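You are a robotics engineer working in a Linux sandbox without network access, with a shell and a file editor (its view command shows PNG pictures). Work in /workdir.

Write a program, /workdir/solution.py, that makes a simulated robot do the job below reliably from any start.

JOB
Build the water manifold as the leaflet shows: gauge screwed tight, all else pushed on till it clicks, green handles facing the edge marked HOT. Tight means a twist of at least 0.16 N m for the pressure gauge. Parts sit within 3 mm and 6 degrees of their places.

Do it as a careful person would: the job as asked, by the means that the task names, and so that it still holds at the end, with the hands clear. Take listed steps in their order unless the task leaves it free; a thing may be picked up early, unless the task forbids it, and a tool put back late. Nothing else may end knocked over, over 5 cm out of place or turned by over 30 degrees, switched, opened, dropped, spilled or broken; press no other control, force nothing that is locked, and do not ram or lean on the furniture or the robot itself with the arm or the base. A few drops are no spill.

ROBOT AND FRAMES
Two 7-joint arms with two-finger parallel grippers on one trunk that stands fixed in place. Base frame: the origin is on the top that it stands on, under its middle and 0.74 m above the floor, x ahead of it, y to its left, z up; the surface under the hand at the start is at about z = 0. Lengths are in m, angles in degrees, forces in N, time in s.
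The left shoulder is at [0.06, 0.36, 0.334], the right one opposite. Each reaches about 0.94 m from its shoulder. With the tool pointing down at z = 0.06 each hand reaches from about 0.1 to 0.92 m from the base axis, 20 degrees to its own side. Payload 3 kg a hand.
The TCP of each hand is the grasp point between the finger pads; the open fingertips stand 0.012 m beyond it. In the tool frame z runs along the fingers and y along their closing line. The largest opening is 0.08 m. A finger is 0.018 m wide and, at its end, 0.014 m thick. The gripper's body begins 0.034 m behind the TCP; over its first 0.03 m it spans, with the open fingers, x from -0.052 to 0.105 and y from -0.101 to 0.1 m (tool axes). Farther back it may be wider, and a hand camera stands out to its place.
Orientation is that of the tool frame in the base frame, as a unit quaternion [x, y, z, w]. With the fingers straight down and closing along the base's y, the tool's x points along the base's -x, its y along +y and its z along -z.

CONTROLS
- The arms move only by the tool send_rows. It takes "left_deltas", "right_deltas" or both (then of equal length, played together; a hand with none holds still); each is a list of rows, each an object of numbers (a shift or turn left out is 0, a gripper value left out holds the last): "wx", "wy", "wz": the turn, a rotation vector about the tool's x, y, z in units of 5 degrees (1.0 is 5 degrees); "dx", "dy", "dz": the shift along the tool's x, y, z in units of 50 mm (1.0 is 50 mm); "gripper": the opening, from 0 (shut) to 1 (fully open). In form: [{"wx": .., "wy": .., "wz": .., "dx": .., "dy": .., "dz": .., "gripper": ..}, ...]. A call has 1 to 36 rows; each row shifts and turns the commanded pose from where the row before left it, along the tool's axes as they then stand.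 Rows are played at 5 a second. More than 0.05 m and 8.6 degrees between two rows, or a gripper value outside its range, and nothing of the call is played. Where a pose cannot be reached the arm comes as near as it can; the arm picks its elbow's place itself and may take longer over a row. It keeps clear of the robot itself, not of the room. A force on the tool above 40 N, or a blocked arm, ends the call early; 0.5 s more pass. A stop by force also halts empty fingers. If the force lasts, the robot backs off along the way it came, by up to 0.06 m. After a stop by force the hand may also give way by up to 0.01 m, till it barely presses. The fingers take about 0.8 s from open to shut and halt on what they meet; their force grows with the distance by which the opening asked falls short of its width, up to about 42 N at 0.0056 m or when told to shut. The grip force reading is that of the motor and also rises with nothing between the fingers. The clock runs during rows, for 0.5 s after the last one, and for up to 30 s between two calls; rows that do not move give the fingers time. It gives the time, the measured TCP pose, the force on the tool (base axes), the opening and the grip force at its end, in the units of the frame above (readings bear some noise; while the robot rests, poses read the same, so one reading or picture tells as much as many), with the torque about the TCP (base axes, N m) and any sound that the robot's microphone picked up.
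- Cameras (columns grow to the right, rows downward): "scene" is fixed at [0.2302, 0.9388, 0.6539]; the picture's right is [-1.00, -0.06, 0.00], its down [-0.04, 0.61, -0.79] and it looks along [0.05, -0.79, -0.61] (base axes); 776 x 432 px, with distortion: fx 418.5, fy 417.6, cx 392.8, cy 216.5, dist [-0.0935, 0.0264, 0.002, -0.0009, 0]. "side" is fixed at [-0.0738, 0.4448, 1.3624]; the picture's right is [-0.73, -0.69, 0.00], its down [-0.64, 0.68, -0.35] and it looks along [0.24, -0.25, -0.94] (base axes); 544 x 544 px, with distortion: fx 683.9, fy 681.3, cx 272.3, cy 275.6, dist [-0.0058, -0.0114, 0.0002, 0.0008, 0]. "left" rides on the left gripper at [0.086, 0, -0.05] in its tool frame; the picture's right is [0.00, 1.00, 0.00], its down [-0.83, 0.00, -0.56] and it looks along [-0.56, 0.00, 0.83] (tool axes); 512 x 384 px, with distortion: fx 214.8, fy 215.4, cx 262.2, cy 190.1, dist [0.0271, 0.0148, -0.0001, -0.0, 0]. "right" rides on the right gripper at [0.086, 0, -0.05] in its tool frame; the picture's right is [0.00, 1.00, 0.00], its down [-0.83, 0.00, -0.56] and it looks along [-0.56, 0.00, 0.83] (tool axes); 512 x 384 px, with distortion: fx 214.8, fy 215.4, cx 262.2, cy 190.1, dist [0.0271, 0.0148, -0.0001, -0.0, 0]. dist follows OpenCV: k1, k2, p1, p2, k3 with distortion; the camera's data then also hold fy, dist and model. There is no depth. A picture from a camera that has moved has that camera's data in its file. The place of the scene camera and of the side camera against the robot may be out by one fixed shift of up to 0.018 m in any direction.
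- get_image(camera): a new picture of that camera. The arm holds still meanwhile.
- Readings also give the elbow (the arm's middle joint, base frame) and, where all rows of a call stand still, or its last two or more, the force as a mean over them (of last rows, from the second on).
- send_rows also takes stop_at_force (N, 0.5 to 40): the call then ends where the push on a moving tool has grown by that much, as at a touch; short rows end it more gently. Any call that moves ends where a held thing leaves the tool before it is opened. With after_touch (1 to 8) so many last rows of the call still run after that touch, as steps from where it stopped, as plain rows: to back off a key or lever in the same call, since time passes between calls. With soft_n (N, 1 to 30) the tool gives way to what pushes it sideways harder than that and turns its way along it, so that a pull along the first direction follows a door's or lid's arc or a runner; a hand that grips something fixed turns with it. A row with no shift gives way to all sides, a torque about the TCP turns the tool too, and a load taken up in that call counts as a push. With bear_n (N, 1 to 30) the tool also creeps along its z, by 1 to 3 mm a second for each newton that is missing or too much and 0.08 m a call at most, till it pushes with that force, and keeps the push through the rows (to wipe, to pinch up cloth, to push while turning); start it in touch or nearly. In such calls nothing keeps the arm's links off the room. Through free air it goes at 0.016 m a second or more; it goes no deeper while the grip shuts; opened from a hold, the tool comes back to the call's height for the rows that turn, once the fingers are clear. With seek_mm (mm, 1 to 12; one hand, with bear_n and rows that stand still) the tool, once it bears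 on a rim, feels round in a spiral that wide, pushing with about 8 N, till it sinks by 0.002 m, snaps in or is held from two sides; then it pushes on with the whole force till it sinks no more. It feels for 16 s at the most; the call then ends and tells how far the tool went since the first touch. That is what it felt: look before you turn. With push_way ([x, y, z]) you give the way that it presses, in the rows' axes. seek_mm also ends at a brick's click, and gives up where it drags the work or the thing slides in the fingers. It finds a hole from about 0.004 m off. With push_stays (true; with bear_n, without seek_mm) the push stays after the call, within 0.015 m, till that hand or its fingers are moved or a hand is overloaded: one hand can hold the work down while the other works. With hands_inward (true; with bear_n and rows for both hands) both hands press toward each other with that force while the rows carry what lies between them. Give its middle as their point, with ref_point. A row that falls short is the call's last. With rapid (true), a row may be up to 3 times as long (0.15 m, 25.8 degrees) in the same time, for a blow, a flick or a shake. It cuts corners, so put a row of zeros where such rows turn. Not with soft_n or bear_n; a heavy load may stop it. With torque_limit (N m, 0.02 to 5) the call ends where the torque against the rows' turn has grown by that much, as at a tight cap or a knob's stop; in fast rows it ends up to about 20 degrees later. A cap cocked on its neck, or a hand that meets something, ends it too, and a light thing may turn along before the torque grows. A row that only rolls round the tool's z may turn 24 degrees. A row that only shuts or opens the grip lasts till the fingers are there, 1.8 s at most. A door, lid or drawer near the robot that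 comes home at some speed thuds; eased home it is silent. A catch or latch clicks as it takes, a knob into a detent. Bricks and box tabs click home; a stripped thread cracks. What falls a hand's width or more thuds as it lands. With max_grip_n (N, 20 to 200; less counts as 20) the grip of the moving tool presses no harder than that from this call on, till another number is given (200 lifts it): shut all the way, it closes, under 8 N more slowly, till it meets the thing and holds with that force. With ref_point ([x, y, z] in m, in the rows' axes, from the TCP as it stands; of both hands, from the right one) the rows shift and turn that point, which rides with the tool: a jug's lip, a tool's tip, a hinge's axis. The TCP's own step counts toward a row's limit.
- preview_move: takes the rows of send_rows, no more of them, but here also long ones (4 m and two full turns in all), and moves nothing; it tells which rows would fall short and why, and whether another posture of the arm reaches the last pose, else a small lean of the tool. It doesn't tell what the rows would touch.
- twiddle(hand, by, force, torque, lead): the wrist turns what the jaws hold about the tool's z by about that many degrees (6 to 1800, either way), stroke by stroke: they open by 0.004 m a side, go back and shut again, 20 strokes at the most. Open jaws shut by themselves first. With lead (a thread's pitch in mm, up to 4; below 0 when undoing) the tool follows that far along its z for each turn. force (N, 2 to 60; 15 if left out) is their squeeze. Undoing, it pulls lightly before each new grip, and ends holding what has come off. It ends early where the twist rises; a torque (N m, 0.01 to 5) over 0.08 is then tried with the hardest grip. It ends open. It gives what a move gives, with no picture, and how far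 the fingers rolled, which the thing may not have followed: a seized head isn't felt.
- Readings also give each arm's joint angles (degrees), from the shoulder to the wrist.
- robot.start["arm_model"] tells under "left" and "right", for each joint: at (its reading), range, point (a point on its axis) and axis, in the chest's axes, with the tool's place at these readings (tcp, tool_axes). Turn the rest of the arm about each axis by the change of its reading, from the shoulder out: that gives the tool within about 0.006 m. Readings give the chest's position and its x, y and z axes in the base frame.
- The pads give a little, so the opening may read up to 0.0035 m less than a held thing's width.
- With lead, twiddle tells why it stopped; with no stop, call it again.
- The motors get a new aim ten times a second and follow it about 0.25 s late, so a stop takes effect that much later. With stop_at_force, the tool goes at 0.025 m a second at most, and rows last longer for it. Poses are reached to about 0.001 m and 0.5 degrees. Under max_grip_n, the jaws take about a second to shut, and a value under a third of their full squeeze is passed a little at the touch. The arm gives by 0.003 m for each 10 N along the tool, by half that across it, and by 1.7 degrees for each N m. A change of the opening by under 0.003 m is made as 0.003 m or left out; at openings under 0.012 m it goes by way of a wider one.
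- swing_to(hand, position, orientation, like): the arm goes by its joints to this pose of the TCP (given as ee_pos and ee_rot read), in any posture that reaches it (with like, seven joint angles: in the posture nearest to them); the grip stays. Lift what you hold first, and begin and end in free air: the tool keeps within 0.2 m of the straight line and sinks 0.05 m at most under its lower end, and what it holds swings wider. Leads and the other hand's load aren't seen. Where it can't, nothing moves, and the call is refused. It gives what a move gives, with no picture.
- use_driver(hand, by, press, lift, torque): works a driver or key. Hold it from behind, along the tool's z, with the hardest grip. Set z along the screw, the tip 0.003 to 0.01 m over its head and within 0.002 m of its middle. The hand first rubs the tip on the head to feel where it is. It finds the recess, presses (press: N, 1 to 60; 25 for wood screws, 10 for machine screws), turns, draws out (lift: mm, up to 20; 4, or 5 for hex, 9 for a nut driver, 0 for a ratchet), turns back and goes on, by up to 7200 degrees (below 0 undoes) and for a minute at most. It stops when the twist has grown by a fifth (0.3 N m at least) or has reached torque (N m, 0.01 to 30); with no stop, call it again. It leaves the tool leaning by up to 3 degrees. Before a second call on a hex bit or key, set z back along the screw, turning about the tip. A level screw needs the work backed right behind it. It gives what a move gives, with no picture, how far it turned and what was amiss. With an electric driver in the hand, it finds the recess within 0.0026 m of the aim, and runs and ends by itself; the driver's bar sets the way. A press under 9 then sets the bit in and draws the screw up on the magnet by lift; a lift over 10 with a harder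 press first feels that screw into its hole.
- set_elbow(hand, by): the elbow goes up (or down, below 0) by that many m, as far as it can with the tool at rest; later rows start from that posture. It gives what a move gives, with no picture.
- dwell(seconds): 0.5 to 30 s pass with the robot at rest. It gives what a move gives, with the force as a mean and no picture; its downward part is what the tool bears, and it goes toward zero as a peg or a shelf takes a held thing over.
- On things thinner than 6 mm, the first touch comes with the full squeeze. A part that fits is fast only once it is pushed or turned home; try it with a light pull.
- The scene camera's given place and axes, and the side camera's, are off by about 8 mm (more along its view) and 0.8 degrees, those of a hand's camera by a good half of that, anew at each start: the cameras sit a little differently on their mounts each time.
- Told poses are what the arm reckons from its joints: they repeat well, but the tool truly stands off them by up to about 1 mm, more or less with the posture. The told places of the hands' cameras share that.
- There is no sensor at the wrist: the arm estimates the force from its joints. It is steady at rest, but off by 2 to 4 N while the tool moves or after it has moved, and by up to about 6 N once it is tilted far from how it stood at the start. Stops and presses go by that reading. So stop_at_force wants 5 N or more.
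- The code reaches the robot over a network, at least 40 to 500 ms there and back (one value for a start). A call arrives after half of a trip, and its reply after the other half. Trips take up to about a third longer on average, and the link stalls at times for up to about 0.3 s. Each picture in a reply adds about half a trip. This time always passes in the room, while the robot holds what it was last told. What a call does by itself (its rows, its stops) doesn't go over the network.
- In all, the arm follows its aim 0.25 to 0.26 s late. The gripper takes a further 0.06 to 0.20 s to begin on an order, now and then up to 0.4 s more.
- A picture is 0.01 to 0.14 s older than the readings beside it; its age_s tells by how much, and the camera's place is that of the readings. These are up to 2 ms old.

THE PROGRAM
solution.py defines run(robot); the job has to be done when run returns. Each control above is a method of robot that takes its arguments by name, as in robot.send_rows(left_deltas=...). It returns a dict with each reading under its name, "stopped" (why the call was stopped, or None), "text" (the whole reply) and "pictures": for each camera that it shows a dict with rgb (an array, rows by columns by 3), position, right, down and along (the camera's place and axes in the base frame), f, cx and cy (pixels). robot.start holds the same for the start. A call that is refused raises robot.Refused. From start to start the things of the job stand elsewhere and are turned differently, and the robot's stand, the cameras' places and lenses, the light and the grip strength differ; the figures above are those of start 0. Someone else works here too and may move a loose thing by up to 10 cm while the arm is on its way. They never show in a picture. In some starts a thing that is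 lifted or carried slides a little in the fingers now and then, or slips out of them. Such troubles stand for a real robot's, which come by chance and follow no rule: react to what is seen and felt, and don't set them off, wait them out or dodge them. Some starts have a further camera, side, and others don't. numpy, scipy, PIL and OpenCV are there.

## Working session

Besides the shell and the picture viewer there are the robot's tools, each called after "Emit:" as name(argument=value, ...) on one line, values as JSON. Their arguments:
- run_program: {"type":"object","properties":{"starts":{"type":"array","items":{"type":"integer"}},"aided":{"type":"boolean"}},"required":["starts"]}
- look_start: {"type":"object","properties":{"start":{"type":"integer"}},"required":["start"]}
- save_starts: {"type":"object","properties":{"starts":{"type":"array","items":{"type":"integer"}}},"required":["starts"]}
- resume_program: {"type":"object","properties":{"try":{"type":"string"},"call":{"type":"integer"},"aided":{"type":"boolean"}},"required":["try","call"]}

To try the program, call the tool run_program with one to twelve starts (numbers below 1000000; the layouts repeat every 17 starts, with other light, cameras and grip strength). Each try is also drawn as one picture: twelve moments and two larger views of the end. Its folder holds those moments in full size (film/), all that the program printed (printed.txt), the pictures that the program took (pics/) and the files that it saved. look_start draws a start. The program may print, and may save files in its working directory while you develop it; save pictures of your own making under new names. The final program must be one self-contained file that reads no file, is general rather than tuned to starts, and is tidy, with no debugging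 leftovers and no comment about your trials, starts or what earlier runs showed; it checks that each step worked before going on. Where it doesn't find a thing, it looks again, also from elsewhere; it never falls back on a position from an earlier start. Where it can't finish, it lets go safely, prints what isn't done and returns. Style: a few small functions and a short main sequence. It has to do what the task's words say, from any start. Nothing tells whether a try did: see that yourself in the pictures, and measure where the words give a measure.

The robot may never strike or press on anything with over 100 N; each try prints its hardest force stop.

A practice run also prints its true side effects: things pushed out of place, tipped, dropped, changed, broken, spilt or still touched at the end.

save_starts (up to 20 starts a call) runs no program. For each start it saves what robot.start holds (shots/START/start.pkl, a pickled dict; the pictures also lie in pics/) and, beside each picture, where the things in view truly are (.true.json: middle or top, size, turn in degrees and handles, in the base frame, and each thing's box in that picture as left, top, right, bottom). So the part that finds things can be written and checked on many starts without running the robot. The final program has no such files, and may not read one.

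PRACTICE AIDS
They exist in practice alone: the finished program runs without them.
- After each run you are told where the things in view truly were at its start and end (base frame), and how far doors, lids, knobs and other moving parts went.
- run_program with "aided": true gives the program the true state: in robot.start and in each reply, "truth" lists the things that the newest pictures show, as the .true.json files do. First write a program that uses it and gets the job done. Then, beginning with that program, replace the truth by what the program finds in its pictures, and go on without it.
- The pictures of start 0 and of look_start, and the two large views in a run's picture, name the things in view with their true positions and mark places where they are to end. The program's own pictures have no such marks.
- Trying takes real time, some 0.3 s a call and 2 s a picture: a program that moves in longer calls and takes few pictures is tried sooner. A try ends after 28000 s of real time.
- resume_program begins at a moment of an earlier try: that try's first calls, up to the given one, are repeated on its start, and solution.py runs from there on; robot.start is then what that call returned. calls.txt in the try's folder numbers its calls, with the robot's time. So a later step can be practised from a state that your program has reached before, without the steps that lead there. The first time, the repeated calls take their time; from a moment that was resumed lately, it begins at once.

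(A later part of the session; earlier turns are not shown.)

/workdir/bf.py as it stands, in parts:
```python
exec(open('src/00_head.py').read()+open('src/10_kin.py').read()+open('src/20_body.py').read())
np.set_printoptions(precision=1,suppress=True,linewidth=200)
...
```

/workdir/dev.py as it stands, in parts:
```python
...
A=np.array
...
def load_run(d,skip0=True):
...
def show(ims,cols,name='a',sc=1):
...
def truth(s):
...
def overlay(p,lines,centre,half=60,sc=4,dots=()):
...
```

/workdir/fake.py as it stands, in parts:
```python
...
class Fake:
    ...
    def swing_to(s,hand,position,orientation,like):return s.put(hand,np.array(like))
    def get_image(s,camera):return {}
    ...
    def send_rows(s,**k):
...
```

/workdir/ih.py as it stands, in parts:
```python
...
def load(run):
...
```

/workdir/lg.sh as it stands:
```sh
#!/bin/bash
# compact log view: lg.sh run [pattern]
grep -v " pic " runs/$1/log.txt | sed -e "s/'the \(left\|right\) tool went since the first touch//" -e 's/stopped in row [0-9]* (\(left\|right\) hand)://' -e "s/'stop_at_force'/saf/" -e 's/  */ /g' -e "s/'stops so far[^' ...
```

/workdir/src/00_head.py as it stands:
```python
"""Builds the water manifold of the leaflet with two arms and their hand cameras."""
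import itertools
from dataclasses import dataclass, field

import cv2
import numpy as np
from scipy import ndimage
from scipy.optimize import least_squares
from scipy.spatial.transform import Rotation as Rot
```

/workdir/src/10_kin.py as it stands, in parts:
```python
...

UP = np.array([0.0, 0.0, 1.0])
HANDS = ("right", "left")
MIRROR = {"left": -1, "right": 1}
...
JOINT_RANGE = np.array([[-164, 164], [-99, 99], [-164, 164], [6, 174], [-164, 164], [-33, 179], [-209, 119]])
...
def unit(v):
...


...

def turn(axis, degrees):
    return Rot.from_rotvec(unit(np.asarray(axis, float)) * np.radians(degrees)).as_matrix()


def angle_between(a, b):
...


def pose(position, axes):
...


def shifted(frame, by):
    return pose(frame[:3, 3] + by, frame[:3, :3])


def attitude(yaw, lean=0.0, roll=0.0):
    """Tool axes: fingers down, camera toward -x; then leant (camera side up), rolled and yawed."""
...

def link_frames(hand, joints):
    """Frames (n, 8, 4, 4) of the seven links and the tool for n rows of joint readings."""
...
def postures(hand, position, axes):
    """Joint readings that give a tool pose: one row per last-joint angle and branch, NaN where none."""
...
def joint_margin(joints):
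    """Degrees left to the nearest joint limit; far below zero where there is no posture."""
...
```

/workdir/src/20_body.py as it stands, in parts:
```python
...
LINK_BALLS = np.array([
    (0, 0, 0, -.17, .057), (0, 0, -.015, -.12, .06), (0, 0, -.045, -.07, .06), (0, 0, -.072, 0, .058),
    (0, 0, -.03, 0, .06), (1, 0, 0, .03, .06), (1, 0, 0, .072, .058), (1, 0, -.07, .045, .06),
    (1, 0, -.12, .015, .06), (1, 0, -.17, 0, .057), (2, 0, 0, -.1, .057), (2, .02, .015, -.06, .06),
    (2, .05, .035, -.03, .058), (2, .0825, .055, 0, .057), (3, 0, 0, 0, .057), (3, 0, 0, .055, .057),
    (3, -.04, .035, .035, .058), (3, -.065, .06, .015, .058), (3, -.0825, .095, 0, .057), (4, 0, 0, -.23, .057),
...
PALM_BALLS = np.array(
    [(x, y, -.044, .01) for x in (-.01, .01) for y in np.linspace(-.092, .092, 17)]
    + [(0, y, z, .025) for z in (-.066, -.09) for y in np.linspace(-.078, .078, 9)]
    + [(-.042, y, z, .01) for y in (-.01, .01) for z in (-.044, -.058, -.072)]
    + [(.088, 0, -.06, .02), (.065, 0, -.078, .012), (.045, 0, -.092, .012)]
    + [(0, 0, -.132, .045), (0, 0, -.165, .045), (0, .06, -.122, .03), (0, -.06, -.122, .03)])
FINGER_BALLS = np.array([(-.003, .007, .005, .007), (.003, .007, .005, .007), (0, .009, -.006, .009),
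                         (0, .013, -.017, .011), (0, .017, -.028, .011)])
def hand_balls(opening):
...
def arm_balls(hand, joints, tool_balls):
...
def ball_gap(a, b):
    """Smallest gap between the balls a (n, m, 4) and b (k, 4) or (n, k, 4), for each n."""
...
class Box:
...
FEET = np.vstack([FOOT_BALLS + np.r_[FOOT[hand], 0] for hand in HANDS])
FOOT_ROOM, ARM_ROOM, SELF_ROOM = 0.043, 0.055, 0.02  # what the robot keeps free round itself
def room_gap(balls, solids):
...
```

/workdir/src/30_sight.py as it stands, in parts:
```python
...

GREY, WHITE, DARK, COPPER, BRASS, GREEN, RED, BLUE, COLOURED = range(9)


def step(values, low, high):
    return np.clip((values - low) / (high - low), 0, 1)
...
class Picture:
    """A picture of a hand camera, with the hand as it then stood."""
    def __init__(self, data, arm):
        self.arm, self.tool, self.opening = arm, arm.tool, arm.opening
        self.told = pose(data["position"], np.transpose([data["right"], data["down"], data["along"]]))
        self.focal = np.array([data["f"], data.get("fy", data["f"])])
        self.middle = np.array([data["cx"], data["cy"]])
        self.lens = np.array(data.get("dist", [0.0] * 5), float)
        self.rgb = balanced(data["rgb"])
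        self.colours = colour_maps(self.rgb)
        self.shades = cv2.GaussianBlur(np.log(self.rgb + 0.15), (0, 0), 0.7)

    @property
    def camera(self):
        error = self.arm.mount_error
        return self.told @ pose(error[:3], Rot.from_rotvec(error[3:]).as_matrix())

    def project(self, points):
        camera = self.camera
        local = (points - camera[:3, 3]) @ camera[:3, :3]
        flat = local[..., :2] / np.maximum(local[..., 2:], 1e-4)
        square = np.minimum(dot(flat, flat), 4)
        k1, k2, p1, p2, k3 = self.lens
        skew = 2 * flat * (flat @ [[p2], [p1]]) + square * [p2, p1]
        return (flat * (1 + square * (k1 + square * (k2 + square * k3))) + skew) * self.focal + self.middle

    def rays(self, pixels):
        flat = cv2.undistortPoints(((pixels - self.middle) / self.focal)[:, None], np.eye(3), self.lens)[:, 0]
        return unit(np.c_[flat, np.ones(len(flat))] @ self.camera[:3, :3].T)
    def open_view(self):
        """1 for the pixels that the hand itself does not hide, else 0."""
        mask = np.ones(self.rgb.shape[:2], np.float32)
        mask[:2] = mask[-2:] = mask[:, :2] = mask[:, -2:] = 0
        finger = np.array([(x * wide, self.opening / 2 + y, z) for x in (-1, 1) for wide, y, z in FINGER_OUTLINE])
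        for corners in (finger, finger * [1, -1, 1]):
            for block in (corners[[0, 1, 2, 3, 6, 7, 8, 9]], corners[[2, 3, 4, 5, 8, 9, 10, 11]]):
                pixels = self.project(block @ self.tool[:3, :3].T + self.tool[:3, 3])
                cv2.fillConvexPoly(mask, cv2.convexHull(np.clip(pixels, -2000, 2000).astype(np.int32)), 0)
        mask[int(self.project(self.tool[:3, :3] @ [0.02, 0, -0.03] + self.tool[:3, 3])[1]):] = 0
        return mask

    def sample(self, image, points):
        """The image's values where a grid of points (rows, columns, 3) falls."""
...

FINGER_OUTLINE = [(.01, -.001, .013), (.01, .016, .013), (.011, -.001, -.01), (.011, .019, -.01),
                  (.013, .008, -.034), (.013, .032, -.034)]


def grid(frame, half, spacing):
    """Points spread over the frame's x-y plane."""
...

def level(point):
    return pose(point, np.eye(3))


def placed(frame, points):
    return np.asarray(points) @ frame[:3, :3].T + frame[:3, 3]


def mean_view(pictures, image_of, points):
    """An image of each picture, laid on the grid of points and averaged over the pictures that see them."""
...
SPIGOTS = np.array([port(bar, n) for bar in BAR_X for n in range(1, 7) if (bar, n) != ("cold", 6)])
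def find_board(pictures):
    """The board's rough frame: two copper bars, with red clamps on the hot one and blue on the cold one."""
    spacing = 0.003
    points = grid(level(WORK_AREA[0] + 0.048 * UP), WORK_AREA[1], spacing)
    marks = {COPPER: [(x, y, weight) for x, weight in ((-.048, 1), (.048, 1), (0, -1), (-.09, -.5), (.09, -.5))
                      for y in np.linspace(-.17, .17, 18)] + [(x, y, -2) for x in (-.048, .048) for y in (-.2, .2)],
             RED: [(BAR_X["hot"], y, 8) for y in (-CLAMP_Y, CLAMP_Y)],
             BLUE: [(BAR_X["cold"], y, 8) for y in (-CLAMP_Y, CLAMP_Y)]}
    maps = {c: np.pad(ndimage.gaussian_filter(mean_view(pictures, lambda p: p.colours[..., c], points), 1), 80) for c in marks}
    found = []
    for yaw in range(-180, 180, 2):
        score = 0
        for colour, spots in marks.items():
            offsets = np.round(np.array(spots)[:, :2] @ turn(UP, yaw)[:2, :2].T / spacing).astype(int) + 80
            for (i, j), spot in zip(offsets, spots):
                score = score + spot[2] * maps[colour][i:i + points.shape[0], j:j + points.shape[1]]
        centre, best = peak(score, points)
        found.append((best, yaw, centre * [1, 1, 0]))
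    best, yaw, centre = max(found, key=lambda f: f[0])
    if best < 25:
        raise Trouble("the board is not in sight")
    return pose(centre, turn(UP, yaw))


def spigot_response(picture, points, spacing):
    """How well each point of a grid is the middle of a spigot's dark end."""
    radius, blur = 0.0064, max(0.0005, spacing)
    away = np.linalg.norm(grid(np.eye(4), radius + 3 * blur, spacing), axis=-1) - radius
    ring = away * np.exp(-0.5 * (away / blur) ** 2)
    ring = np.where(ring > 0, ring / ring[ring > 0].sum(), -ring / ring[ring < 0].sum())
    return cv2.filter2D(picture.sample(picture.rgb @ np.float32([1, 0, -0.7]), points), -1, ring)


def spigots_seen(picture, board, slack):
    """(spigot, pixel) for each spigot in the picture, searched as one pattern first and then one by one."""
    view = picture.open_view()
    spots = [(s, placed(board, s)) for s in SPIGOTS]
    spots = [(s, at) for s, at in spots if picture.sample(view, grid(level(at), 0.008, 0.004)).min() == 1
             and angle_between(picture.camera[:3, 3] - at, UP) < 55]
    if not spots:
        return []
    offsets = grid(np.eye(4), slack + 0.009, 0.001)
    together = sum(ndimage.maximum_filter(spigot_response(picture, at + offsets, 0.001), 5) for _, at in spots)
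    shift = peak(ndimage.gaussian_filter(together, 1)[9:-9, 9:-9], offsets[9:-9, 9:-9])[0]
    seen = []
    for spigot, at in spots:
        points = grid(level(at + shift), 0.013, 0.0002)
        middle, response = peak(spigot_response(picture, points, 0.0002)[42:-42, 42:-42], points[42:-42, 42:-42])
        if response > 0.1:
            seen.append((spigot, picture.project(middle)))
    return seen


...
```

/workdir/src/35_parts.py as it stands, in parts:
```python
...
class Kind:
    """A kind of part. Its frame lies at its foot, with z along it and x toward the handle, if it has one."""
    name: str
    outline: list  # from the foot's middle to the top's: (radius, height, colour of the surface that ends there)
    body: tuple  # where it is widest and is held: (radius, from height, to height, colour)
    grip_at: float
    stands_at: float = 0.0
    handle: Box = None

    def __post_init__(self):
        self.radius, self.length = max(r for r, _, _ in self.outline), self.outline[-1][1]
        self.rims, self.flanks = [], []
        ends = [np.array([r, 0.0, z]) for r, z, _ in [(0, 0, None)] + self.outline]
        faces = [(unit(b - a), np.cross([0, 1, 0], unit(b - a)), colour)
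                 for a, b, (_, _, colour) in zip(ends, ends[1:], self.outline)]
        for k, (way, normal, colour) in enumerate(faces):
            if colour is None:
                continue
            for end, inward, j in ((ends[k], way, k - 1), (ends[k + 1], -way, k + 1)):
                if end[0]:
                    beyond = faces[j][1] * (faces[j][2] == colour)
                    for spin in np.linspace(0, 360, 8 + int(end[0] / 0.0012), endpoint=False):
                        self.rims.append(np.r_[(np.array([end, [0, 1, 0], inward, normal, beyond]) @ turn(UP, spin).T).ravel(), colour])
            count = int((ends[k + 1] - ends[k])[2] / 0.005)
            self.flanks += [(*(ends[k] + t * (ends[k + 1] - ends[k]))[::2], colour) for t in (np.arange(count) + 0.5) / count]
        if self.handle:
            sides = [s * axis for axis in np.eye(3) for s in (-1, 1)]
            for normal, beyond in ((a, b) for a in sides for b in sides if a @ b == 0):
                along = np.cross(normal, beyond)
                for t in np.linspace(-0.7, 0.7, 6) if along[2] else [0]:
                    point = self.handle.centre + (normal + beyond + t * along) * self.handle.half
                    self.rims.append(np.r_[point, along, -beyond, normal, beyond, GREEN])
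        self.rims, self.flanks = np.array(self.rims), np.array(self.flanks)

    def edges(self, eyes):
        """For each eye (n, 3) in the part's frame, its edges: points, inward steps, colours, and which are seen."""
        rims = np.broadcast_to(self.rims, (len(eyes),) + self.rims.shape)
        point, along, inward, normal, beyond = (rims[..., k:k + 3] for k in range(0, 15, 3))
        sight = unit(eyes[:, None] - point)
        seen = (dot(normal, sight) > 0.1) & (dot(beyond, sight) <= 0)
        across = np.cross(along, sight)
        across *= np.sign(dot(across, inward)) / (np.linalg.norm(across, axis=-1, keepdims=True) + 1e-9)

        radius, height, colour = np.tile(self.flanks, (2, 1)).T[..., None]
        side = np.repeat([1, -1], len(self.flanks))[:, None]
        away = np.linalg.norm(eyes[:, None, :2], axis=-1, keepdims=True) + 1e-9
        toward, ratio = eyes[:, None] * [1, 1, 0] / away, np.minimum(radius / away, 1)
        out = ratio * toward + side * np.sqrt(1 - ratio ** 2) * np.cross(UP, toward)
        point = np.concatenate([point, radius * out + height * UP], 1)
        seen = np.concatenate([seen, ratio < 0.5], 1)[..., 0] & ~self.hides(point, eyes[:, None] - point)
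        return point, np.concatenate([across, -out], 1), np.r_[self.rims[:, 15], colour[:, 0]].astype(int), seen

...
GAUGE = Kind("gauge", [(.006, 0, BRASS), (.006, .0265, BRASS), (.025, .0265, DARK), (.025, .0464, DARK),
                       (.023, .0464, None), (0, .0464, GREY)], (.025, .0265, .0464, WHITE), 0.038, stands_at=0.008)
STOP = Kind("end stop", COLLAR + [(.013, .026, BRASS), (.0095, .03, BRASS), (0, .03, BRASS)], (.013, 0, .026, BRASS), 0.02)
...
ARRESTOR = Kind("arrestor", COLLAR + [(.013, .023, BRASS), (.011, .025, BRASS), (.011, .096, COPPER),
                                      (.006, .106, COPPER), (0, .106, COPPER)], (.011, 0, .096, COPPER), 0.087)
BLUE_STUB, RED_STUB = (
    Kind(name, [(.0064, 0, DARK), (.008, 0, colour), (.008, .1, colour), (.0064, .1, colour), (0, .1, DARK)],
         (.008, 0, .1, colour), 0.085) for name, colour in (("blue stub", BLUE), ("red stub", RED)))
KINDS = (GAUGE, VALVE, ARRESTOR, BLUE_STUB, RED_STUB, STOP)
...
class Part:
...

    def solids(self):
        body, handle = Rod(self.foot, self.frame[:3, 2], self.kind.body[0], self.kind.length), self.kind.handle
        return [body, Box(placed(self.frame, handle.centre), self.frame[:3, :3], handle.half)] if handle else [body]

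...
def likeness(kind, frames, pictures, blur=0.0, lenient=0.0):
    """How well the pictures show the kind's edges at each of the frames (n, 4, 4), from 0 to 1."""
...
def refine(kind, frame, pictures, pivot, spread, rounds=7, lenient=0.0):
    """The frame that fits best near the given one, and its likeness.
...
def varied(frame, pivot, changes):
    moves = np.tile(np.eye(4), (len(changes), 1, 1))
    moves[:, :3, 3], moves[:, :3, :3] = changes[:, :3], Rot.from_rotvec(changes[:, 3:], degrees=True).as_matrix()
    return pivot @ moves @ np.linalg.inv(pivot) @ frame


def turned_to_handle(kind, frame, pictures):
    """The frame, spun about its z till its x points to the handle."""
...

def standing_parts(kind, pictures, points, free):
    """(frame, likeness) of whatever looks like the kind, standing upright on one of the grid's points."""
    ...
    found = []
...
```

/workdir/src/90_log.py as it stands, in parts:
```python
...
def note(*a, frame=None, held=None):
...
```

```bash
cd /workdir && cat > t.py <<'E'
import pickle,glob,numpy as np,re
for d in sorted(glob.glob('runs/01[4-7]*')):
    try:S=pickle.load(open(d+'/truth.pkl','rb'))
    except: continue
    seeks=[l.split()[0] for l in open(d+'/log.txt') if 'seek_mm' in l]
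    hist={}
    for n,name,T in S:
        for t in T:
            c=t['centre']
            if 'valve' in t['name'] and 0.085<c[2]<0.097 and 0<c[1]<.35 and .24<c[0]<.39:
                k=('c' if c[0]>.315 else 'h')+str(round(3.5-(c[1]-.19)/.058))
                v=(round(t['yaw']),round(c[2]*1e3))
                if k not in hist or hist[k][-1][1:]!=v: hist.setdefault(k,[]).append((n,*v))
    print(d[5:],'seeks',seeks,{k:v for k,v in hist.items() if len(v)>1})
E
python t.py; ./lg.sh 017_start36 . 200 | grep -n -B8 -A8 "seek_mm" | tail -60
```

```text
017_start12 seeks ['57', '106'] {'c2': [(127, -90, 94), (128, -90, 91), (290, -90, 90)], 'c3': [(147, -90, 91), (310, -90, 90)], 'c4': [(167, -91, 90), (168, -91, 91), (332, -91, 90)], 'h2': [(187, -89, 90), (188, -89, 91), (352, -89, 90)]}
017_start35 seeks ['59'] {'c2': [(158, -89, 94), (159, -90, 94), (323, -90, 90)], 'c4': [(177, -90, 91), (178, -91, 91), (362, -91, 90)], 'c3': [(198, -90, 91), (342, -90, 90)], 'h4': [(240, -91, 91), (402, -91, 90), (404, -90, 90), (405, -91, 90)], 'h5': [(262, -89, 90), (263, -89, 91), (425, -89, 90)]}
017_start36 seeks ['60', '380', '422'] {'c2': [(156, -91, 91), (320, -91, 90)], 'h2': [(217, -85, 90), (380, -91, 90)], 'h5': [(257, -90, 90), (422, -95, 91), (423, -95, 90)]}
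017_start7 seeks [] {}
017_start8 seeks ['59', '84'] {'c3': [(151, -88, 91), (343, -88, 90), (344, -89, 90)], 'c4': [(171, -89, 90), (363, -88, 90), (365, -89, 90)], 'h5': [(257, -92, 90), (258, -92, 91), (425, -92, 90)]}
017_start9 seeks ['56', '152'] {}
6-50 send l {saf: 12} t106 [ 370.7 -195. 45.8] F [-0.5 1. -1.3] w 0.0661 0.1 
7-51 send l g0.00 t107 [ 370.7 -195. 45.9] F [-0.5 0.9 -0.9] w 0.0491 40.2 
8-## load 0.322 [ 0.274 -0.655 -0.294] [-0. -0.276 0. ]
9-53 send l {saf: 12} t111 [ 370.4 -195. 101.1] F [-2.3 -0.9 -1.7] w 0.0491 39.5 
10-## load 0.429 [ 0.27 -0.951 0.086] [-0. -1.622 0. ]
11-## load 0.402 [ 0.04 -0.581 0.097] [ 0. -0.819 0. ]
12-58 send l {saf: 12} t117 [363.2 44.5 121.1] F [-0.2 0.4 -1.5] w 0.049 40.3 
13-59 send l {saf: 6} t119 [363.8 44.3 111.7] F [-0.9 -0.6 -0.8] w 0.049 39.6 [' FORCE']
14:60 send l {'bear_n': 8, 'seek_mm': 4} t124 [363.8 44.4 111.7] F [-1.3 -1.7 -0.8] w 0.049 39.2 [: [0.0, 0.0, 0.0]', ' it sank and bears again, or is held from two sides']
15-61 twid l {'by': 720, 'lead': 1.4, 'torque': 0.28} t168 [363. 44.8 109. ] F [-0.4 0.6 -1.8] w 0.0742 0.1 ['fingers rolled: 720.0', 'strokes: 5']
16-62 twid l {'by': 720, 'lead': 1.4, 'torque': 0.28} t231 [362.7 44.6 106.1] F [-2.6 0.1 -1. ] w 0.0745 0.0 ['fingers rolled: 673.0', 'strokes: 6', 'stopped: the twist at the wrist rose to the torque as
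17-## screwed [-0.435 -0.188 -0.799]
18-63 send l g0.93 t232 [362.7 44.6 106.1] F [-2.6 0.1 -0.9] w 0.0745 0.0 
19-64 send l t233 [362.3 44.7 145.4] F [-0.7 0.9 -0.5] w 0.0745 0.1 
20-## fitted gauge on cold port 6 0.432
21-## move left end stop on cold port 5
22-66 send l g0.52 t236 [362.4 44.3 145.4] F [-0.3 0.6 -0.6] w 0.0416 0.1 
--
281-370 send l {saf: 12} t746 [340.6 578.6 85.1] F [-0.7 0.3 -0.8] w 0.032 0.0 
282-371 send l g0.00 t747 [340.6 578.6 85.2] F [-0.9 0.4 -0.9] w 0.0151 40.6 
283-## load 0.219 [ 0.789 -0.769 -1.882] [-0. 2.395 -0. ] TRUE [-0.6 0.7 -0. ] tilt 1
284-373 send l {saf: 12} t750 [340.8 578.7 140.1] F [-0.4 -1.2 0. ] w 0.0151 40.2 
285-## load 0.333 [ 2.348 -0.744 -1.321] [ 0. -5.356 -0. ] TRUE [-0.9 0.7 0.1] tilt 1
286-## load 0.328 [ 2.417 -0.07 -1.295] [-0. -5.309 -0. ] TRUE [-0.9 0.8 0.3] tilt 0
287-378 send l {saf: 12} t757 [267.3 277.3 209.1] F [-2.4 1.1 0. ] w 0.0151 39.9 
288-379 send l {saf: 8} t759 [267.4 277.1 202.7] F [-2.3 -0.4 -0.1] w 0.0151 40.3 [' FORCE']
289:380 send l {'bear_n': 30, 'seek_mm': 4} t778 [267. 277. 185.6] F [2.3 0. 7.1] w 0.0151 40.2 [: [-0.0006, 0.0, -0.0008]']
290-381 send l {saf: 35} t780 [267.4 276.6 184.6] F [-2.3 1.4 1. ] w 0.0151 40.3 ['heard: snap', ' the force on the tool passed its limit at 43 N (the readings are from after the stop)']
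291-## pushed True [-0.05 -0.688 -1.599]
292-382 send l t781 [266.7 276.7 184.4] F [ -0.9 1.3 -12.2] w 0.0151 39.9 
293-383 send l g0.40 t782 [266.8 276.7 184.4] F [-2.7 1.5 -1.6] w 0.032 0.0 
294-384 send l t783 [266.3 277.1 233.4] F [-2. -0.7 -0.7] w 0.032 0.1 
295-## fitted red stub on hot port 2 0.355
296-## move left red stub on hot port 4
297-386 send l g0.40 t786 [266.4 277. 233.2] F [-1.7 -1. -0.6] w 0.032 0.1 
--
318-412 send l {saf: 12} t826 [230.8 579.2 85.1] F [-1.7 0.1 0.6] w 0.032 0.1 
319-413 send l g0.00 t828 [230.9 579.2 85.1] F [-1.8 0. 0.6] w 0.0151 40.5 
320-## load 0.343 [ 2.287 -0.736 -1.142] [ 0. -6.818 0. ] TRUE [-1. 0.4 -0. ] tilt 0
321-415 send l {saf: 12} t831 [230.8 579.3 140.5] F [-1.3 -0.2 -0.6] w 0.0151 39.7 
322-## load 0.404 [ 1.962 -0.449 -1.066] [ 0. -5.618 0. ] TRUE [-0.9 0.3 -0.4] tilt 0
323-## load 0.414 [ 2.939 0.552 -0.068] [ 0. -6.628 -0. ] TRUE [ 3.8 -0.1 -1. ] tilt 3
324-420 send l {saf: 12} t838 [267.1 103.2 209.4] F [-0.6 2.3 -0.2] w 0.0151 40.4 
325-421 send l {saf: 8} t840 [267.4 102.6 205.8] F [-2. -0.8 -1.1] w 0.0151 39.7 [' FORCE']
326:422 send l {'bear_n': 30, 'seek_mm': 4} t857 [267.4 102.2 205.2] F [-3. 1.2 7.4] w 0.0151 39.8 [: [0.0, -0.0009, -0.0007]']
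327-423 send l {saf: 35} t860 [269.2 99.8 204.6] F [-1.1 -1.6 4.5] w 0.0151 40.1 [' the force on the tool passed its limit at 44 N (the readings are from after the stop)']
328-## pushed False [ 1.869 -3.619 18.502]
329-424 send l t860 [269.1 100.1 207.3] F [-2.1 -1.1 -0.6] w 0.0151 40.1 
330-425 send l g0.40 t862 [269.2 100.1 207.3] F [-2.1 -1.1 -0.6] w 0.032 0.1 
331-426 send l t862 [268.7 100.2 256.3] F [-2.1 0. -0.6] w 0.032 0.1 ['heard: thud']
332-## fitted red stub on hot port 5 0.018
333-cpu 89
```

```bash
cd /workdir && cat > t.py <<'E'
from ih import *
ims=[]
arms,P=load('017_start35')
L=[p for p in P if p.what=='hover' and 'valve' in p.move]
for p in L[:6]:
    F,_=level(p.tool[:3,3]*[1,1,0]),0
    ims.append(overlay(p,[],placed(F,[0,0,.03]),45,4))
L=[p for p in P if p.what=='load' and 'valve' in p.move]
for p in (L[1],L[10]):
    ims.append(overlay(p,[],p.tool[:3,3]-.02*UP,60,3))
L=[p for p in P if p.what=='hover' and 'stub' in p.move]
for p in (L[0],L[3]):
    ims.append(overlay(p,[],p.tool[:3,3]-.08*UP,60,3))
L=[p for p in P if p.what=='load' and 'stub' in p.move]
for p in (L[1],L[10]):
    ims.append(overlay(p,[],p.tool[:3,3]-.04*UP,90,2))
show(ims,4)
E
python t.py
```

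```text
(no output)
```

View /workdir/v/a.png

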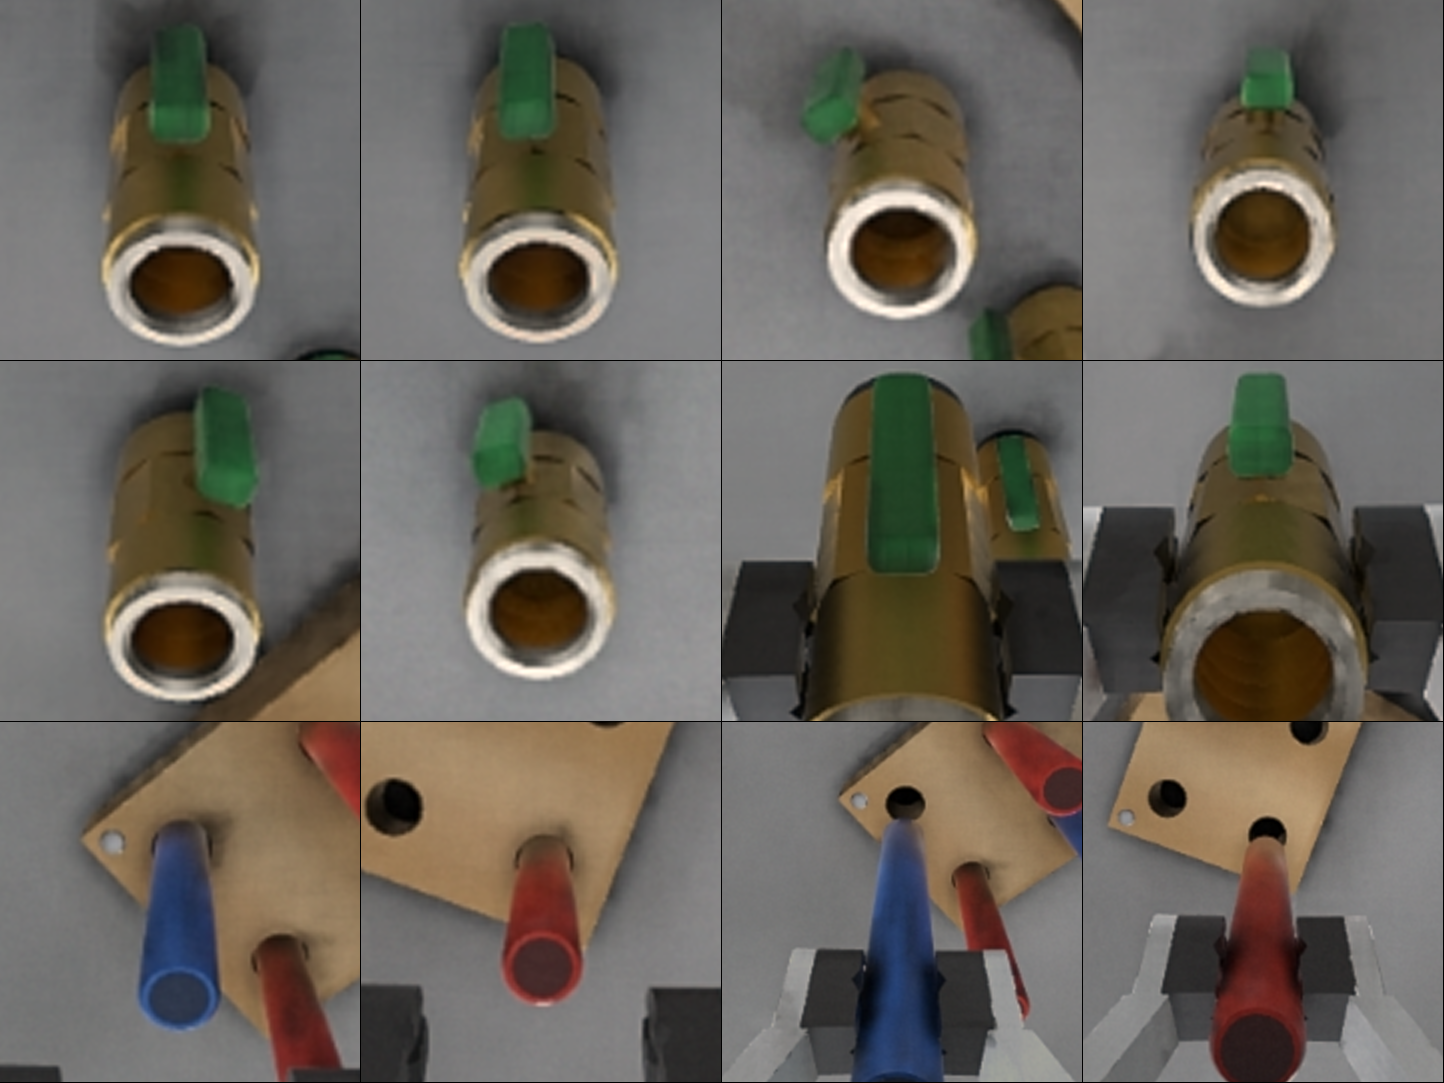

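```bash
cd /workdir && cat > t.py <<'E'
from dev import *
ims=[]
for run,pt in (('017_start7',[.62,-.12,.01]),('015_start4',None)):
    arms,P=load_run('runs/'+run)
    if pt is None:
        for l in open('runs/'+run+'/log.txt'):
            if 'DROP' in l or 'TROUB' in l:print(l[:400])
        continue
    for p in P:
        u=p.project(A(pt))
        if 30<u[0]<480 and 30<u[1]<300 and int(p.name.split('/')[-1][:3])>48:
            ims.append(overlay(p,[],A(pt),45,3));print(p.name)
print(len(ims))
arms,P=load_run('runs/017_start35')
for p in P[:17]:
    for pt in ([.37,-.195,.03],[.477,-.054,.03],[.11,-.106,.03]):
        u=p.project(A(pt));a=angle_between(p.camera[:3,3]-pt,UP)
        if 30<u[0]<480 and 30<u[1]<300 and a>50:ims.append(overlay(p,[],A(pt),27,5))
show(ims[:15],5)
E
python t.py
```

```text
runs/017_start7/pics/070_left.png
runs/017_start7/pics/072_left.png
## TROUBLE the right hand met something

2
```

View /workdir/v/a.png

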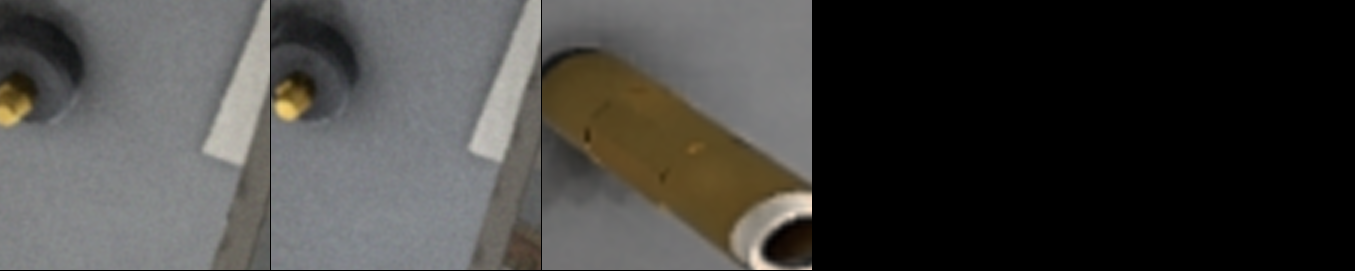

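```bash
cd /workdir && cp -r src src_v1 && python - <<'E'
import re
def sub(f,a,b,n=1):
    s=open(f).read();assert s.count(a)>=1,(f,a);open(f,'w').write(s.replace(a,b) if n==0 else s.replace(a,b,n))
f='src/30_sight.py'
s=open(f).read();s=re.sub(r'\bstep\(','ramp(',s);open(f,'w').write(s)
sub(f,'''        self.arm, self.tool, self.opening = arm, arm.tool, arm.opening
''','''        self.arm, self.tool, self.opening, self.load = arm, arm.tool, arm.opening, arm.load
''')
sub(f,'''    def project(self, points):''','''    def of_load(self):
        """The same picture in the tool's frame, with the load as a thing to look at."""
        picture = copy.copy(self)
        picture.told, picture.tool, picture.load = inverse(self.tool) @ self.told, np.eye(4), None
        return picture

    def project(self, points):''')
sub(f,'''        """1 for the pixels that the hand itself does not hide, else 0."""''','''        """1 for the pixels that neither the hand nor its load hides, else 0."""''')
sub(f,'''        for corners in (finger, finger * [1, -1, 1]):
            for block in (corners[[0, 1, 2, 3, 6, 7, 8, 9]], corners[[2, 3, 4, 5, 8, 9, 10, 11]]):
                pixels = self.project(block @ self.tool[:3, :3].T + self.tool[:3, 3])
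                cv2.fillConvexPoly(mask, cv2.convexHull(np.clip(pixels, -2000, 2000).astype(np.int32)), 0)
        mask[int(self.project(self.tool[:3, :3] @ [0.02, 0, -0.03] + self.tool[:3, 3])[1]):] = 0
        return mask
''','''        blocks = [finger[corners] * [1, side, 1] for side in (-1, 1)
                  for corners in ([0, 1, 2, 3, 6, 7, 8, 9], [2, 3, 4, 5, 8, 9, 10, 11])]
        if self.load:
            blocks.append(np.vstack([ball[:3] + 1.2 * ball[3] * SIX_WAYS for ball in self.load.balls()]))
        for block in blocks:
            pixels = np.clip(self.project(placed(self.tool, block)), -2000, 2000)
            cv2.fillConvexPoly(mask, cv2.convexHull(pixels.astype(np.int32)), 0)
        mask[int(self.project(placed(self.tool, [0.02, 0, -0.03]))[1]):] = 0
        return mask

    def shows(self, point, radius, slant):
        """Whether the point lies in open view, with this much round it, at most so many degrees off straight below."""
        return (angle_between(self.camera[:3, 3] - point, UP) < slant
                and self.sample(self.open_view(), grid(level(point), radius, radius / 2)).min() == 1)
''')
sub(f,'''    view = picture.open_view()
    spots = [(s, placed(board, s)) for s in SPIGOTS]
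    spots = [(s, at) for s, at in spots if picture.sample(view, grid(level(at), 0.008, 0.004)).min() == 1
             and angle_between(picture.camera[:3, 3] - at, UP) < 55]
''','''    spots = [(spigot, at) for spigot, at in zip(SPIGOTS, placed(board, SPIGOTS)) if picture.shows(at, 0.008, 55)]
''')
sub(f,'''def level(point):
    return pose(point, np.eye(3))


def placed(frame, points):
    return np.asarray(points) @ frame[:3, :3].T + frame[:3, 3]


''','')
sub(f,'''FINGER_OUTLINE = [(.01, -.001, .013), (.01, .016, .013), (.011, -.001, -.01), (.011, .019, -.01),
                  (.013, .008, -.034), (.013, .032, -.034)]


''','')
sub(f,'''BLUE, COLOURED = range(9)
''','''BLUE, COLOURED = range(9)
FINGER_OUTLINE = [(.01, -.001, .013), (.01, .016, .013), (.011, -.001, -.01), (.011, .019, -.01),
                  (.013, .008, -.034), (.013, .032, -.034)]
''')
f='src/10_kin.py'
sub(f,'''def shifted(frame, by):''','''def level(point, yaw=0.0):
    return pose(point, turn(UP, yaw))


def placed(frame, points):
    return np.asarray(points) @ frame[:3, :3].T + frame[:3, 3]


def heading(way):
    return np.degrees(np.arctan2(way[1], way[0]))


def shifted(frame, by):''')
sub(f,'''UP = np.array([0.0, 0.0, 1.0])
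''','''UP, FLAT = np.array([0.0, 0.0, 1.0]), np.array([1.0, 1.0, 0.0])
SIX_WAYS = np.vstack([np.eye(3), -np.eye(3)])
''')
sub(f,'''def turn(axis, degrees):
    return Rot.from_rotvec(unit(np.asarray(axis, float)) * np.radians(degrees)).as_matrix()
''','''def turn(axis, degrees):
    return cv2.Rodrigues(unit(np.asarray(axis, float)) * np.radians(degrees))[0]
''')
f='src/00_head.py'
sub(f,'import itertools\nfrom dataclasses import dataclass, field','import copy\nimport itertools\nfrom dataclasses import dataclass')
sub(f,'from scipy import ndimage','from numpy.linalg import inv as inverse, norm\nfrom scipy import ndimage')
sub(f,'''import Rotation as Rot
''','''import Rotation as Rot


class Trouble(Exception):
    """A step did not work; it may be tried again."""
''')
for f in ('src/10_kin.py','src/20_body.py','src/30_sight.py','src/35_parts.py'):
    s=open(f).read();s=s.replace('np.linalg.norm(','norm(').replace('np.linalg.inv(','inverse(').replace(' * [1, 1, 0]',' * FLAT');open(f,'w').write(s)
f='src/35_parts.py'
sub(f,'''    grip_at: float
    stands_at: float = 0.0
''','''    grip_at: float
    tilts: tuple = (0, 90, 180)  # in which it can rest
    stands_at: float = 0.0
''')
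sub(f,'''            sides = [s * axis for axis in np.eye(3) for s in (-1, 1)]
            for normal, beyond in ((a, b) for a in sides for b in sides if a @ b == 0):''','''            for normal, beyond in ((a, b) for a in SIX_WAYS for b in SIX_WAYS if a @ b == 0):''')
sub(f,'''    def edges(self, eyes):''','''    def at_rest(self, tilt, yaw, height):
        """Its frame where it rests at a tilt, with the point at this height of its axis over the origin."""
        axes = turn(UP, yaw) @ turn([0, 1, 0], tilt)
        lowest = min(z * axes[2, 2] - r * np.sin(np.radians(tilt)) for r, z, _ in self.outline)
        return pose(-height * axes[:, 2] * FLAT - lowest * UP, axes)

    def edges(self, eyes):''')
sub(f,'0.038, stands_at=0.008)','0.038,\n             tilts=(0, 54, 90, 180), stands_at=0.008)')
sub(f,'(.011, 0, .096, COPPER), 0.087)','(.011, 0, .096, COPPER), 0.087, (0, 91))')
sub(f,'(.008, 0, .1, colour), 0.085) for','(.008, 0, .1, colour), 0.085, (0, 90)) for')
sub(f,'''    def solids(self):''','''    @property
    def middle(self):
        return placed(self.frame, np.mean(self.kind.body[1:3]) * UP)

    @property
    def tilt(self):
        return angle_between(self.frame[:3, 2], UP)

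    def solids(self):''')
s=open(f).read()
s=s[:s.index('def standing_parts')]+'''def likely_frames(kind, tilt, pictures, points, free):
    """Frames of the kind resting at a tilt on each free point of a grid that has its colour."""
    height = kind.length * (0.3 if tilt else 0.8)
    colour = int(min(kind.flanks, key=lambda flank: abs(flank[1] - height))[2]) if tilt else kind.body[3]
    rests = np.array([kind.at_rest(tilt, yaw, height) for yaw in (range(0, 360, 20) if tilt % 180 else [0])])
    rests[:, 2, 3] += 0 if tilt else kind.stands_at
    shown = mean_view(pictures, lambda p: cv2.dilate(p.colours[..., colour], np.ones((5, 5))),
                      points + placed(rests[0], height * UP))
    return np.array([shifted(rest, point) for point in points[free & (shown > 0.4)] for rest in rests]).reshape(-1, 4, 4)


def fitted_to(kind, frame, pictures):
    """The part that fits best near a rough frame, and its likeness. One that stands on end stays on end."""
    part = Part(kind, turned_to_handle(kind, frame, pictures))
    spin = 5 * bool(kind.handle)
    if abs(part.frame[2, 2]) > 0.999:
        part.frame, score = refine(kind, part.frame, pictures, part.frame, [.002, .002, 0, 0, 0, spin], 5)
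    else:
        part.frame, score = refine(kind, part.frame, pictures, pose(part.middle, part.frame[:3, :3]),
                                   [.002, .002, .003, 7, 7, spin], 9)
    return part, score


def parts_seen(kind, frames, pictures, count):
    """(part, likeness) for the frames that look most like the kind and differ from each other, best first."""
    scores = np.concatenate([[]] + [likeness(kind, frames[k:k + 500], pictures, 0.002) for k in range(0, len(frames), 500)])
    found = []
    while len(found) < count and scores.max(initial=0) > 0.1:
        frame = frames[scores.argmax()]
        found.append(fitted_to(kind, frame, pictures))
        scores[(norm(frames[:, :3, 3] - frame[:3, 3], axis=1) < 1.6 * kind.radius) & (frames[:, :3, 2] @ frame[:3, 2] > 0.85)] = 0
    return sorted(found, key=lambda pair: -pair[1])
'''
open(f,'w').write(s)
E
cat > src/40_arm.py <<'E'


# ---------------------------------------------------------------- moving an arm

PARKED = {"left": np.array([0.0, -35, -50, 135, -30, 70, -35]), "right": np.array([0.0, -25, 0, 130, 0, 75, 0])}
OPEN = 0.08
GENTLE = 12  # N: moves near things end at this force
SIGHT_LINE = unit(np.array([-0.4, 0.0, 0.92]))  # in tool axes: the middle of what the fingers leave free to see
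LOW_AIR = Box(np.zeros(3), np.eye(3), (3, 3, 0.05))  # not travelled through, as things get moved about in it


class Arm:
    def __init__(self, robot, hand, bench):
        self.robot, self.hand, self.bench = robot, hand, bench
        self.mount_error = np.zeros(6)
        self.board = None  # the board's frame, as this arm measures it
        self.load = None  # the part in the fingers, with its frame in the tool's
        self.refused = np.zeros((0, 7))  # postures that the robot would not go through
        self.read(robot.start)
        self.lens_at = placed(inverse(self.tool), robot.start["pictures"][hand]["position"])

    @property
    def other(self):
        return self.bench.arms[HANDS[self.hand == "right"]]

    def read(self, reply):
        self.reply = reply
        self.tool = pose(reply[self.hand + "_ee_pos"], Rot.from_quat(reply[self.hand + "_ee_rot"]).as_matrix())
        self.aim = self.tool  # the commanded frame, from which rows count
        self.joints = np.array(reply[self.hand + "_joint angles"], float)
        self.opening = reply[self.hand + "_width"]
        self.force = np.array(reply[self.hand + "_force"], float)
        if self.load and (self.opening < 0.006 or "left the tool" in str(reply["stopped"])):
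            kind, self.load = self.load.kind, None
            self.bench.lost_at = self.tool[:3, 3] * FLAT
            raise Trouble("the %s slipped out of the %s hand" % (kind.name, self.hand))
        return reply

    def tool_balls(self):
        balls = hand_balls(self.opening)
        return np.vstack([balls, self.load.balls()]) if self.load else balls

    def clearance(self, joints, tool_balls, solids, other_joints):
        """Free room round the arm in each posture, beyond what the robot itself keeps free."""
        balls = arm_balls(self.hand, joints, tool_balls)
        far = balls[:, 20:len(LINK_BALLS) + len(PALM_BALLS) + 2 * len(FINGER_BALLS)]
        other = arm_balls(self.other.hand, other_joints, hand_balls(OPEN))[0, 1:]
        from_refused = np.abs(joints[:, None] - self.refused).max(2).min(1, initial=360)
        return np.min([room_gap(balls[:, 10:], solids), ball_gap(far, FEET) - FOOT_ROOM,
                       ball_gap(far[:, 3:], balls[:, :11]) - SELF_ROOM, ball_gap(balls[:, 5:], other) - ARM_ROOM,
                       0.002 * (from_refused - 3)], 0)

    def posture_for(self, frames, tool_balls, solids, room=0.002, near=None):
        """The best posture at the first tool frame from which the arm can follow all of them, and its cost."""
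        track = np.stack([postures(self.hand, f[:3, 3], f[:3, :3]) for f in frames], 1)
        margin = joint_margin(track).min(1)
        usable = (margin > 3) & (np.abs(np.diff(track, axis=1)).max((1, 2), initial=0) < 25)
        track, margin = track[usable], margin[usable]
        first = track[:, 0]
        cost = 0.15 * np.maximum(15 - margin, 0) + np.abs(first) @ [.004, 0, .008, 0, .008, 0, .004]
        cost += 0.02 * np.maximum(15 - first[:, 5], 0)
        if near is not None:
            cost += 0.003 * np.abs(first - near).sum(1)
        for k in np.argsort(cost)[:24:3]:
            if self.clearance(track[k], tool_balls, solids, PARKED[self.other.hand]).min() > room:
                return first[k], cost[k]
        return None, np.inf

    def raised(self, joints, height):
        """The nearest posture with the tool straight above where it is in this one."""
        frame = link_frames(self.hand, joints)[0, 7]
        choice = postures(self.hand, frame[:3, 3] * FLAT + height * UP, frame[:3, :3])
        away = np.where(joint_margin(choice) > 3, np.abs(choice - joints).sum(1), np.inf)
        return choice[away.argmin()] if away.min() < np.inf and height > frame[2, 3] else joints

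    def route(self, goal):
        """Postures that lead to the goal by straight, free joint moves, as low and direct as may be."""
        solids, balls = self.bench.solids() + [LOW_AIR], self.tool_balls()
        ends = np.array([self.joints, goal])
        at_ends = np.minimum(self.clearance(ends, balls, solids, self.other.joints), 0.02)

        def free(a, b):
            steps = np.linspace(a, b, int(np.abs(b - a).max() / 2) + 2)
            away = np.abs(steps[:, None] - ends).max(2)
            need = np.minimum(0.02, (at_ends - 0.002 + 0.001 * np.maximum(away - 2, 0)).min(1))
            return all((self.clearance(steps[k::4], balls, solids, self.other.joints) >= need[k::4]).all()
                       for k in range(min(4, len(steps))))

        top = link_frames(self.hand, ends)[:, 7, 2, 3].max()
        for path in itertools.chain([ends], ([ends[0], *(self.raised(end, top + extra) for end in ends), ends[1]]
                                             for extra in (0, 0.03, 0.06, 0.1, 0.15))):
            if all(map(free, path, path[1:])):
                return shortened(path, free)
        return shortened(tree_path(ends, free, np.random.default_rng(int(self.reply["time_s"] * 10))), free)

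    def swing(self, joints, halvings=2):
        """One straight joint move, made in halves where the robot refuses it. False if it refuses those too."""
        frame = link_frames(self.hand, joints)[0, 7]
        try:
            self.read(self.robot.swing_to(hand=self.hand, position=frame[:3, 3].tolist(), like=joints.tolist(),
                                          orientation=Rot.from_matrix(frame[:3, :3]).as_quat().tolist()))
        except self.robot.Refused:
            note("REF", self.hand, self.joints.round().tolist(), joints.round().tolist())
            if not halvings:
                self.refused = np.vstack([self.refused, joints])
            return halvings and self.swing((self.joints + joints) / 2, halvings - 1) and self.swing(joints, halvings - 1)
        note_off(self, joints)
        if self.reply["stopped"]:
            raise Trouble("the %s arm was stopped on its way" % self.hand)
        self.aim = frame
        return True

    def travel(self, goal):
        """Goes to a posture, with the other arm out of the way; a load is carried in short, slow moves."""
        if np.abs(goal - self.joints).max() < 0.5:
            return
        if np.abs(self.other.joints - PARKED[self.other.hand]).max() > 10 and goal is not PARKED[self.hand]:
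            self.other.travel(PARKED[self.other.hand])
        for _ in range(4):
            path, stops = self.route(goal), []
            for a, b in zip(path, path[1:]):
                way = norm(np.diff(link_frames(self.hand, np.linspace(a, b, 9))[:, 7, :3, 3], axis=0), axis=1).sum()
                count = max(np.abs(b - a).max() / 70, way / 0.08 if self.load else 0)
                stops += list(np.linspace(a, b, int(count) + 2)[1:])
            if all(map(self.swing, stops)):
                return
        raise Trouble("the robot refuses the %s arm's way" % self.hand)

    def send(self, rows, **options):
        return self.read(self.robot.send_rows(**{self.hand + "_deltas": rows}, **options))

    def line(self, frame, step=0.03, **options):
        """Leads the tool straight to the frame, in rows of at most this length."""
        axes, way = self.aim[:3, :3], frame[:3, 3] - self.aim[:3, 3]
        spin = Rot.from_matrix(axes.T @ frame[:3, :3]).as_rotvec(degrees=True)
        count = int(min(30, np.ceil(max(norm(way) / step, norm(spin) / 7, 1))))
        rows = []
        for _ in range(count):
            values = np.r_[axes.T @ way / count / 0.05, spin / count / 5]
            rows.append(dict(zip(("dx", "dy", "dz", "wx", "wy", "wz"), values.tolist())))
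            axes = axes @ Rot.from_rotvec(spin / count, degrees=True).as_matrix()
        if not self.send(rows, **options)["stopped"]:
            self.aim = frame
        return self.reply

    def ease_to(self, frame):
        if self.line(frame, stop_at_force=GENTLE)["stopped"] or norm(self.tool[:3, 3] - frame[:3, 3]) > 0.004:
            raise Trouble("the %s hand met something" % self.hand)

    def rise(self, height):
        self.line(shifted(self.aim, height * UP), stop_at_force=2 * GENTLE)

    def set_opening(self, opening):
        aim = self.aim
        self.send([{"gripper": float(np.clip(opening / OPEN, 0, 1))}])
        self.aim = aim

    def look(self):
        return Picture(self.robot.get_image(camera=self.hand)["pictures"][self.hand], self)

    def look_at(self, point, distance, attitudes):
        """A list of one picture of the point, in the first attitude (yaw, lean) that the arm can take, or of none."""
        for yaw, lean in attitudes:
            axes = attitude(yaw * MIRROR[self.hand], lean)
            frame = pose(point - axes @ (self.lens_at + distance * SIGHT_LINE), axes)
            joints, cost = self.posture_for([frame], self.tool_balls(), self.bench.solids(), room=0.015)
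            if cost < 2.6:
                self.travel(joints)
                return [self.look()]
        return []


def tree_path(ends, free, rng):
    """A free path between two postures, found by growing a tree from each toward the other."""
    trees = [[ends[0]]], [[ends[1]]]
    for attempt in range(2000):
        side = attempt % 2
        aim = ends[0] + rng.uniform(-0.2, 1.2) * (ends[1] - ends[0]) + rng.normal(0, rng.uniform(10, 50), 7)
        aim = np.clip(aim, JOINT_RANGE[:, 0] + 4, JOINT_RANGE[:, 1] - 4)
        branch = min(trees[side], key=lambda b: norm(b[-1] - aim))
        node = branch[-1] + (aim - branch[-1]) * min(1, 45 / norm(aim - branch[-1]))
        if free(branch[-1], node):
            trees[side].append(branch + [node])
            facing = min(trees[1 - side], key=lambda b: norm(b[-1] - node))
            if free(node, facing[-1]):
                note("TREE", attempt)
                return (branch + [node] + facing[::-1])[::1 - 2 * side]
    raise Trouble("there is no free way for the arm")


def shortened(path, free):
    short, k = [path[0]], 0
    while k < len(path) - 1:
        k = next(j for j in range(len(path) - 1, k, -1) if j == k + 1 or free(path[k], path[j]))
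        short.append(path[k])
    return short
E
```

```text
(no output)
```

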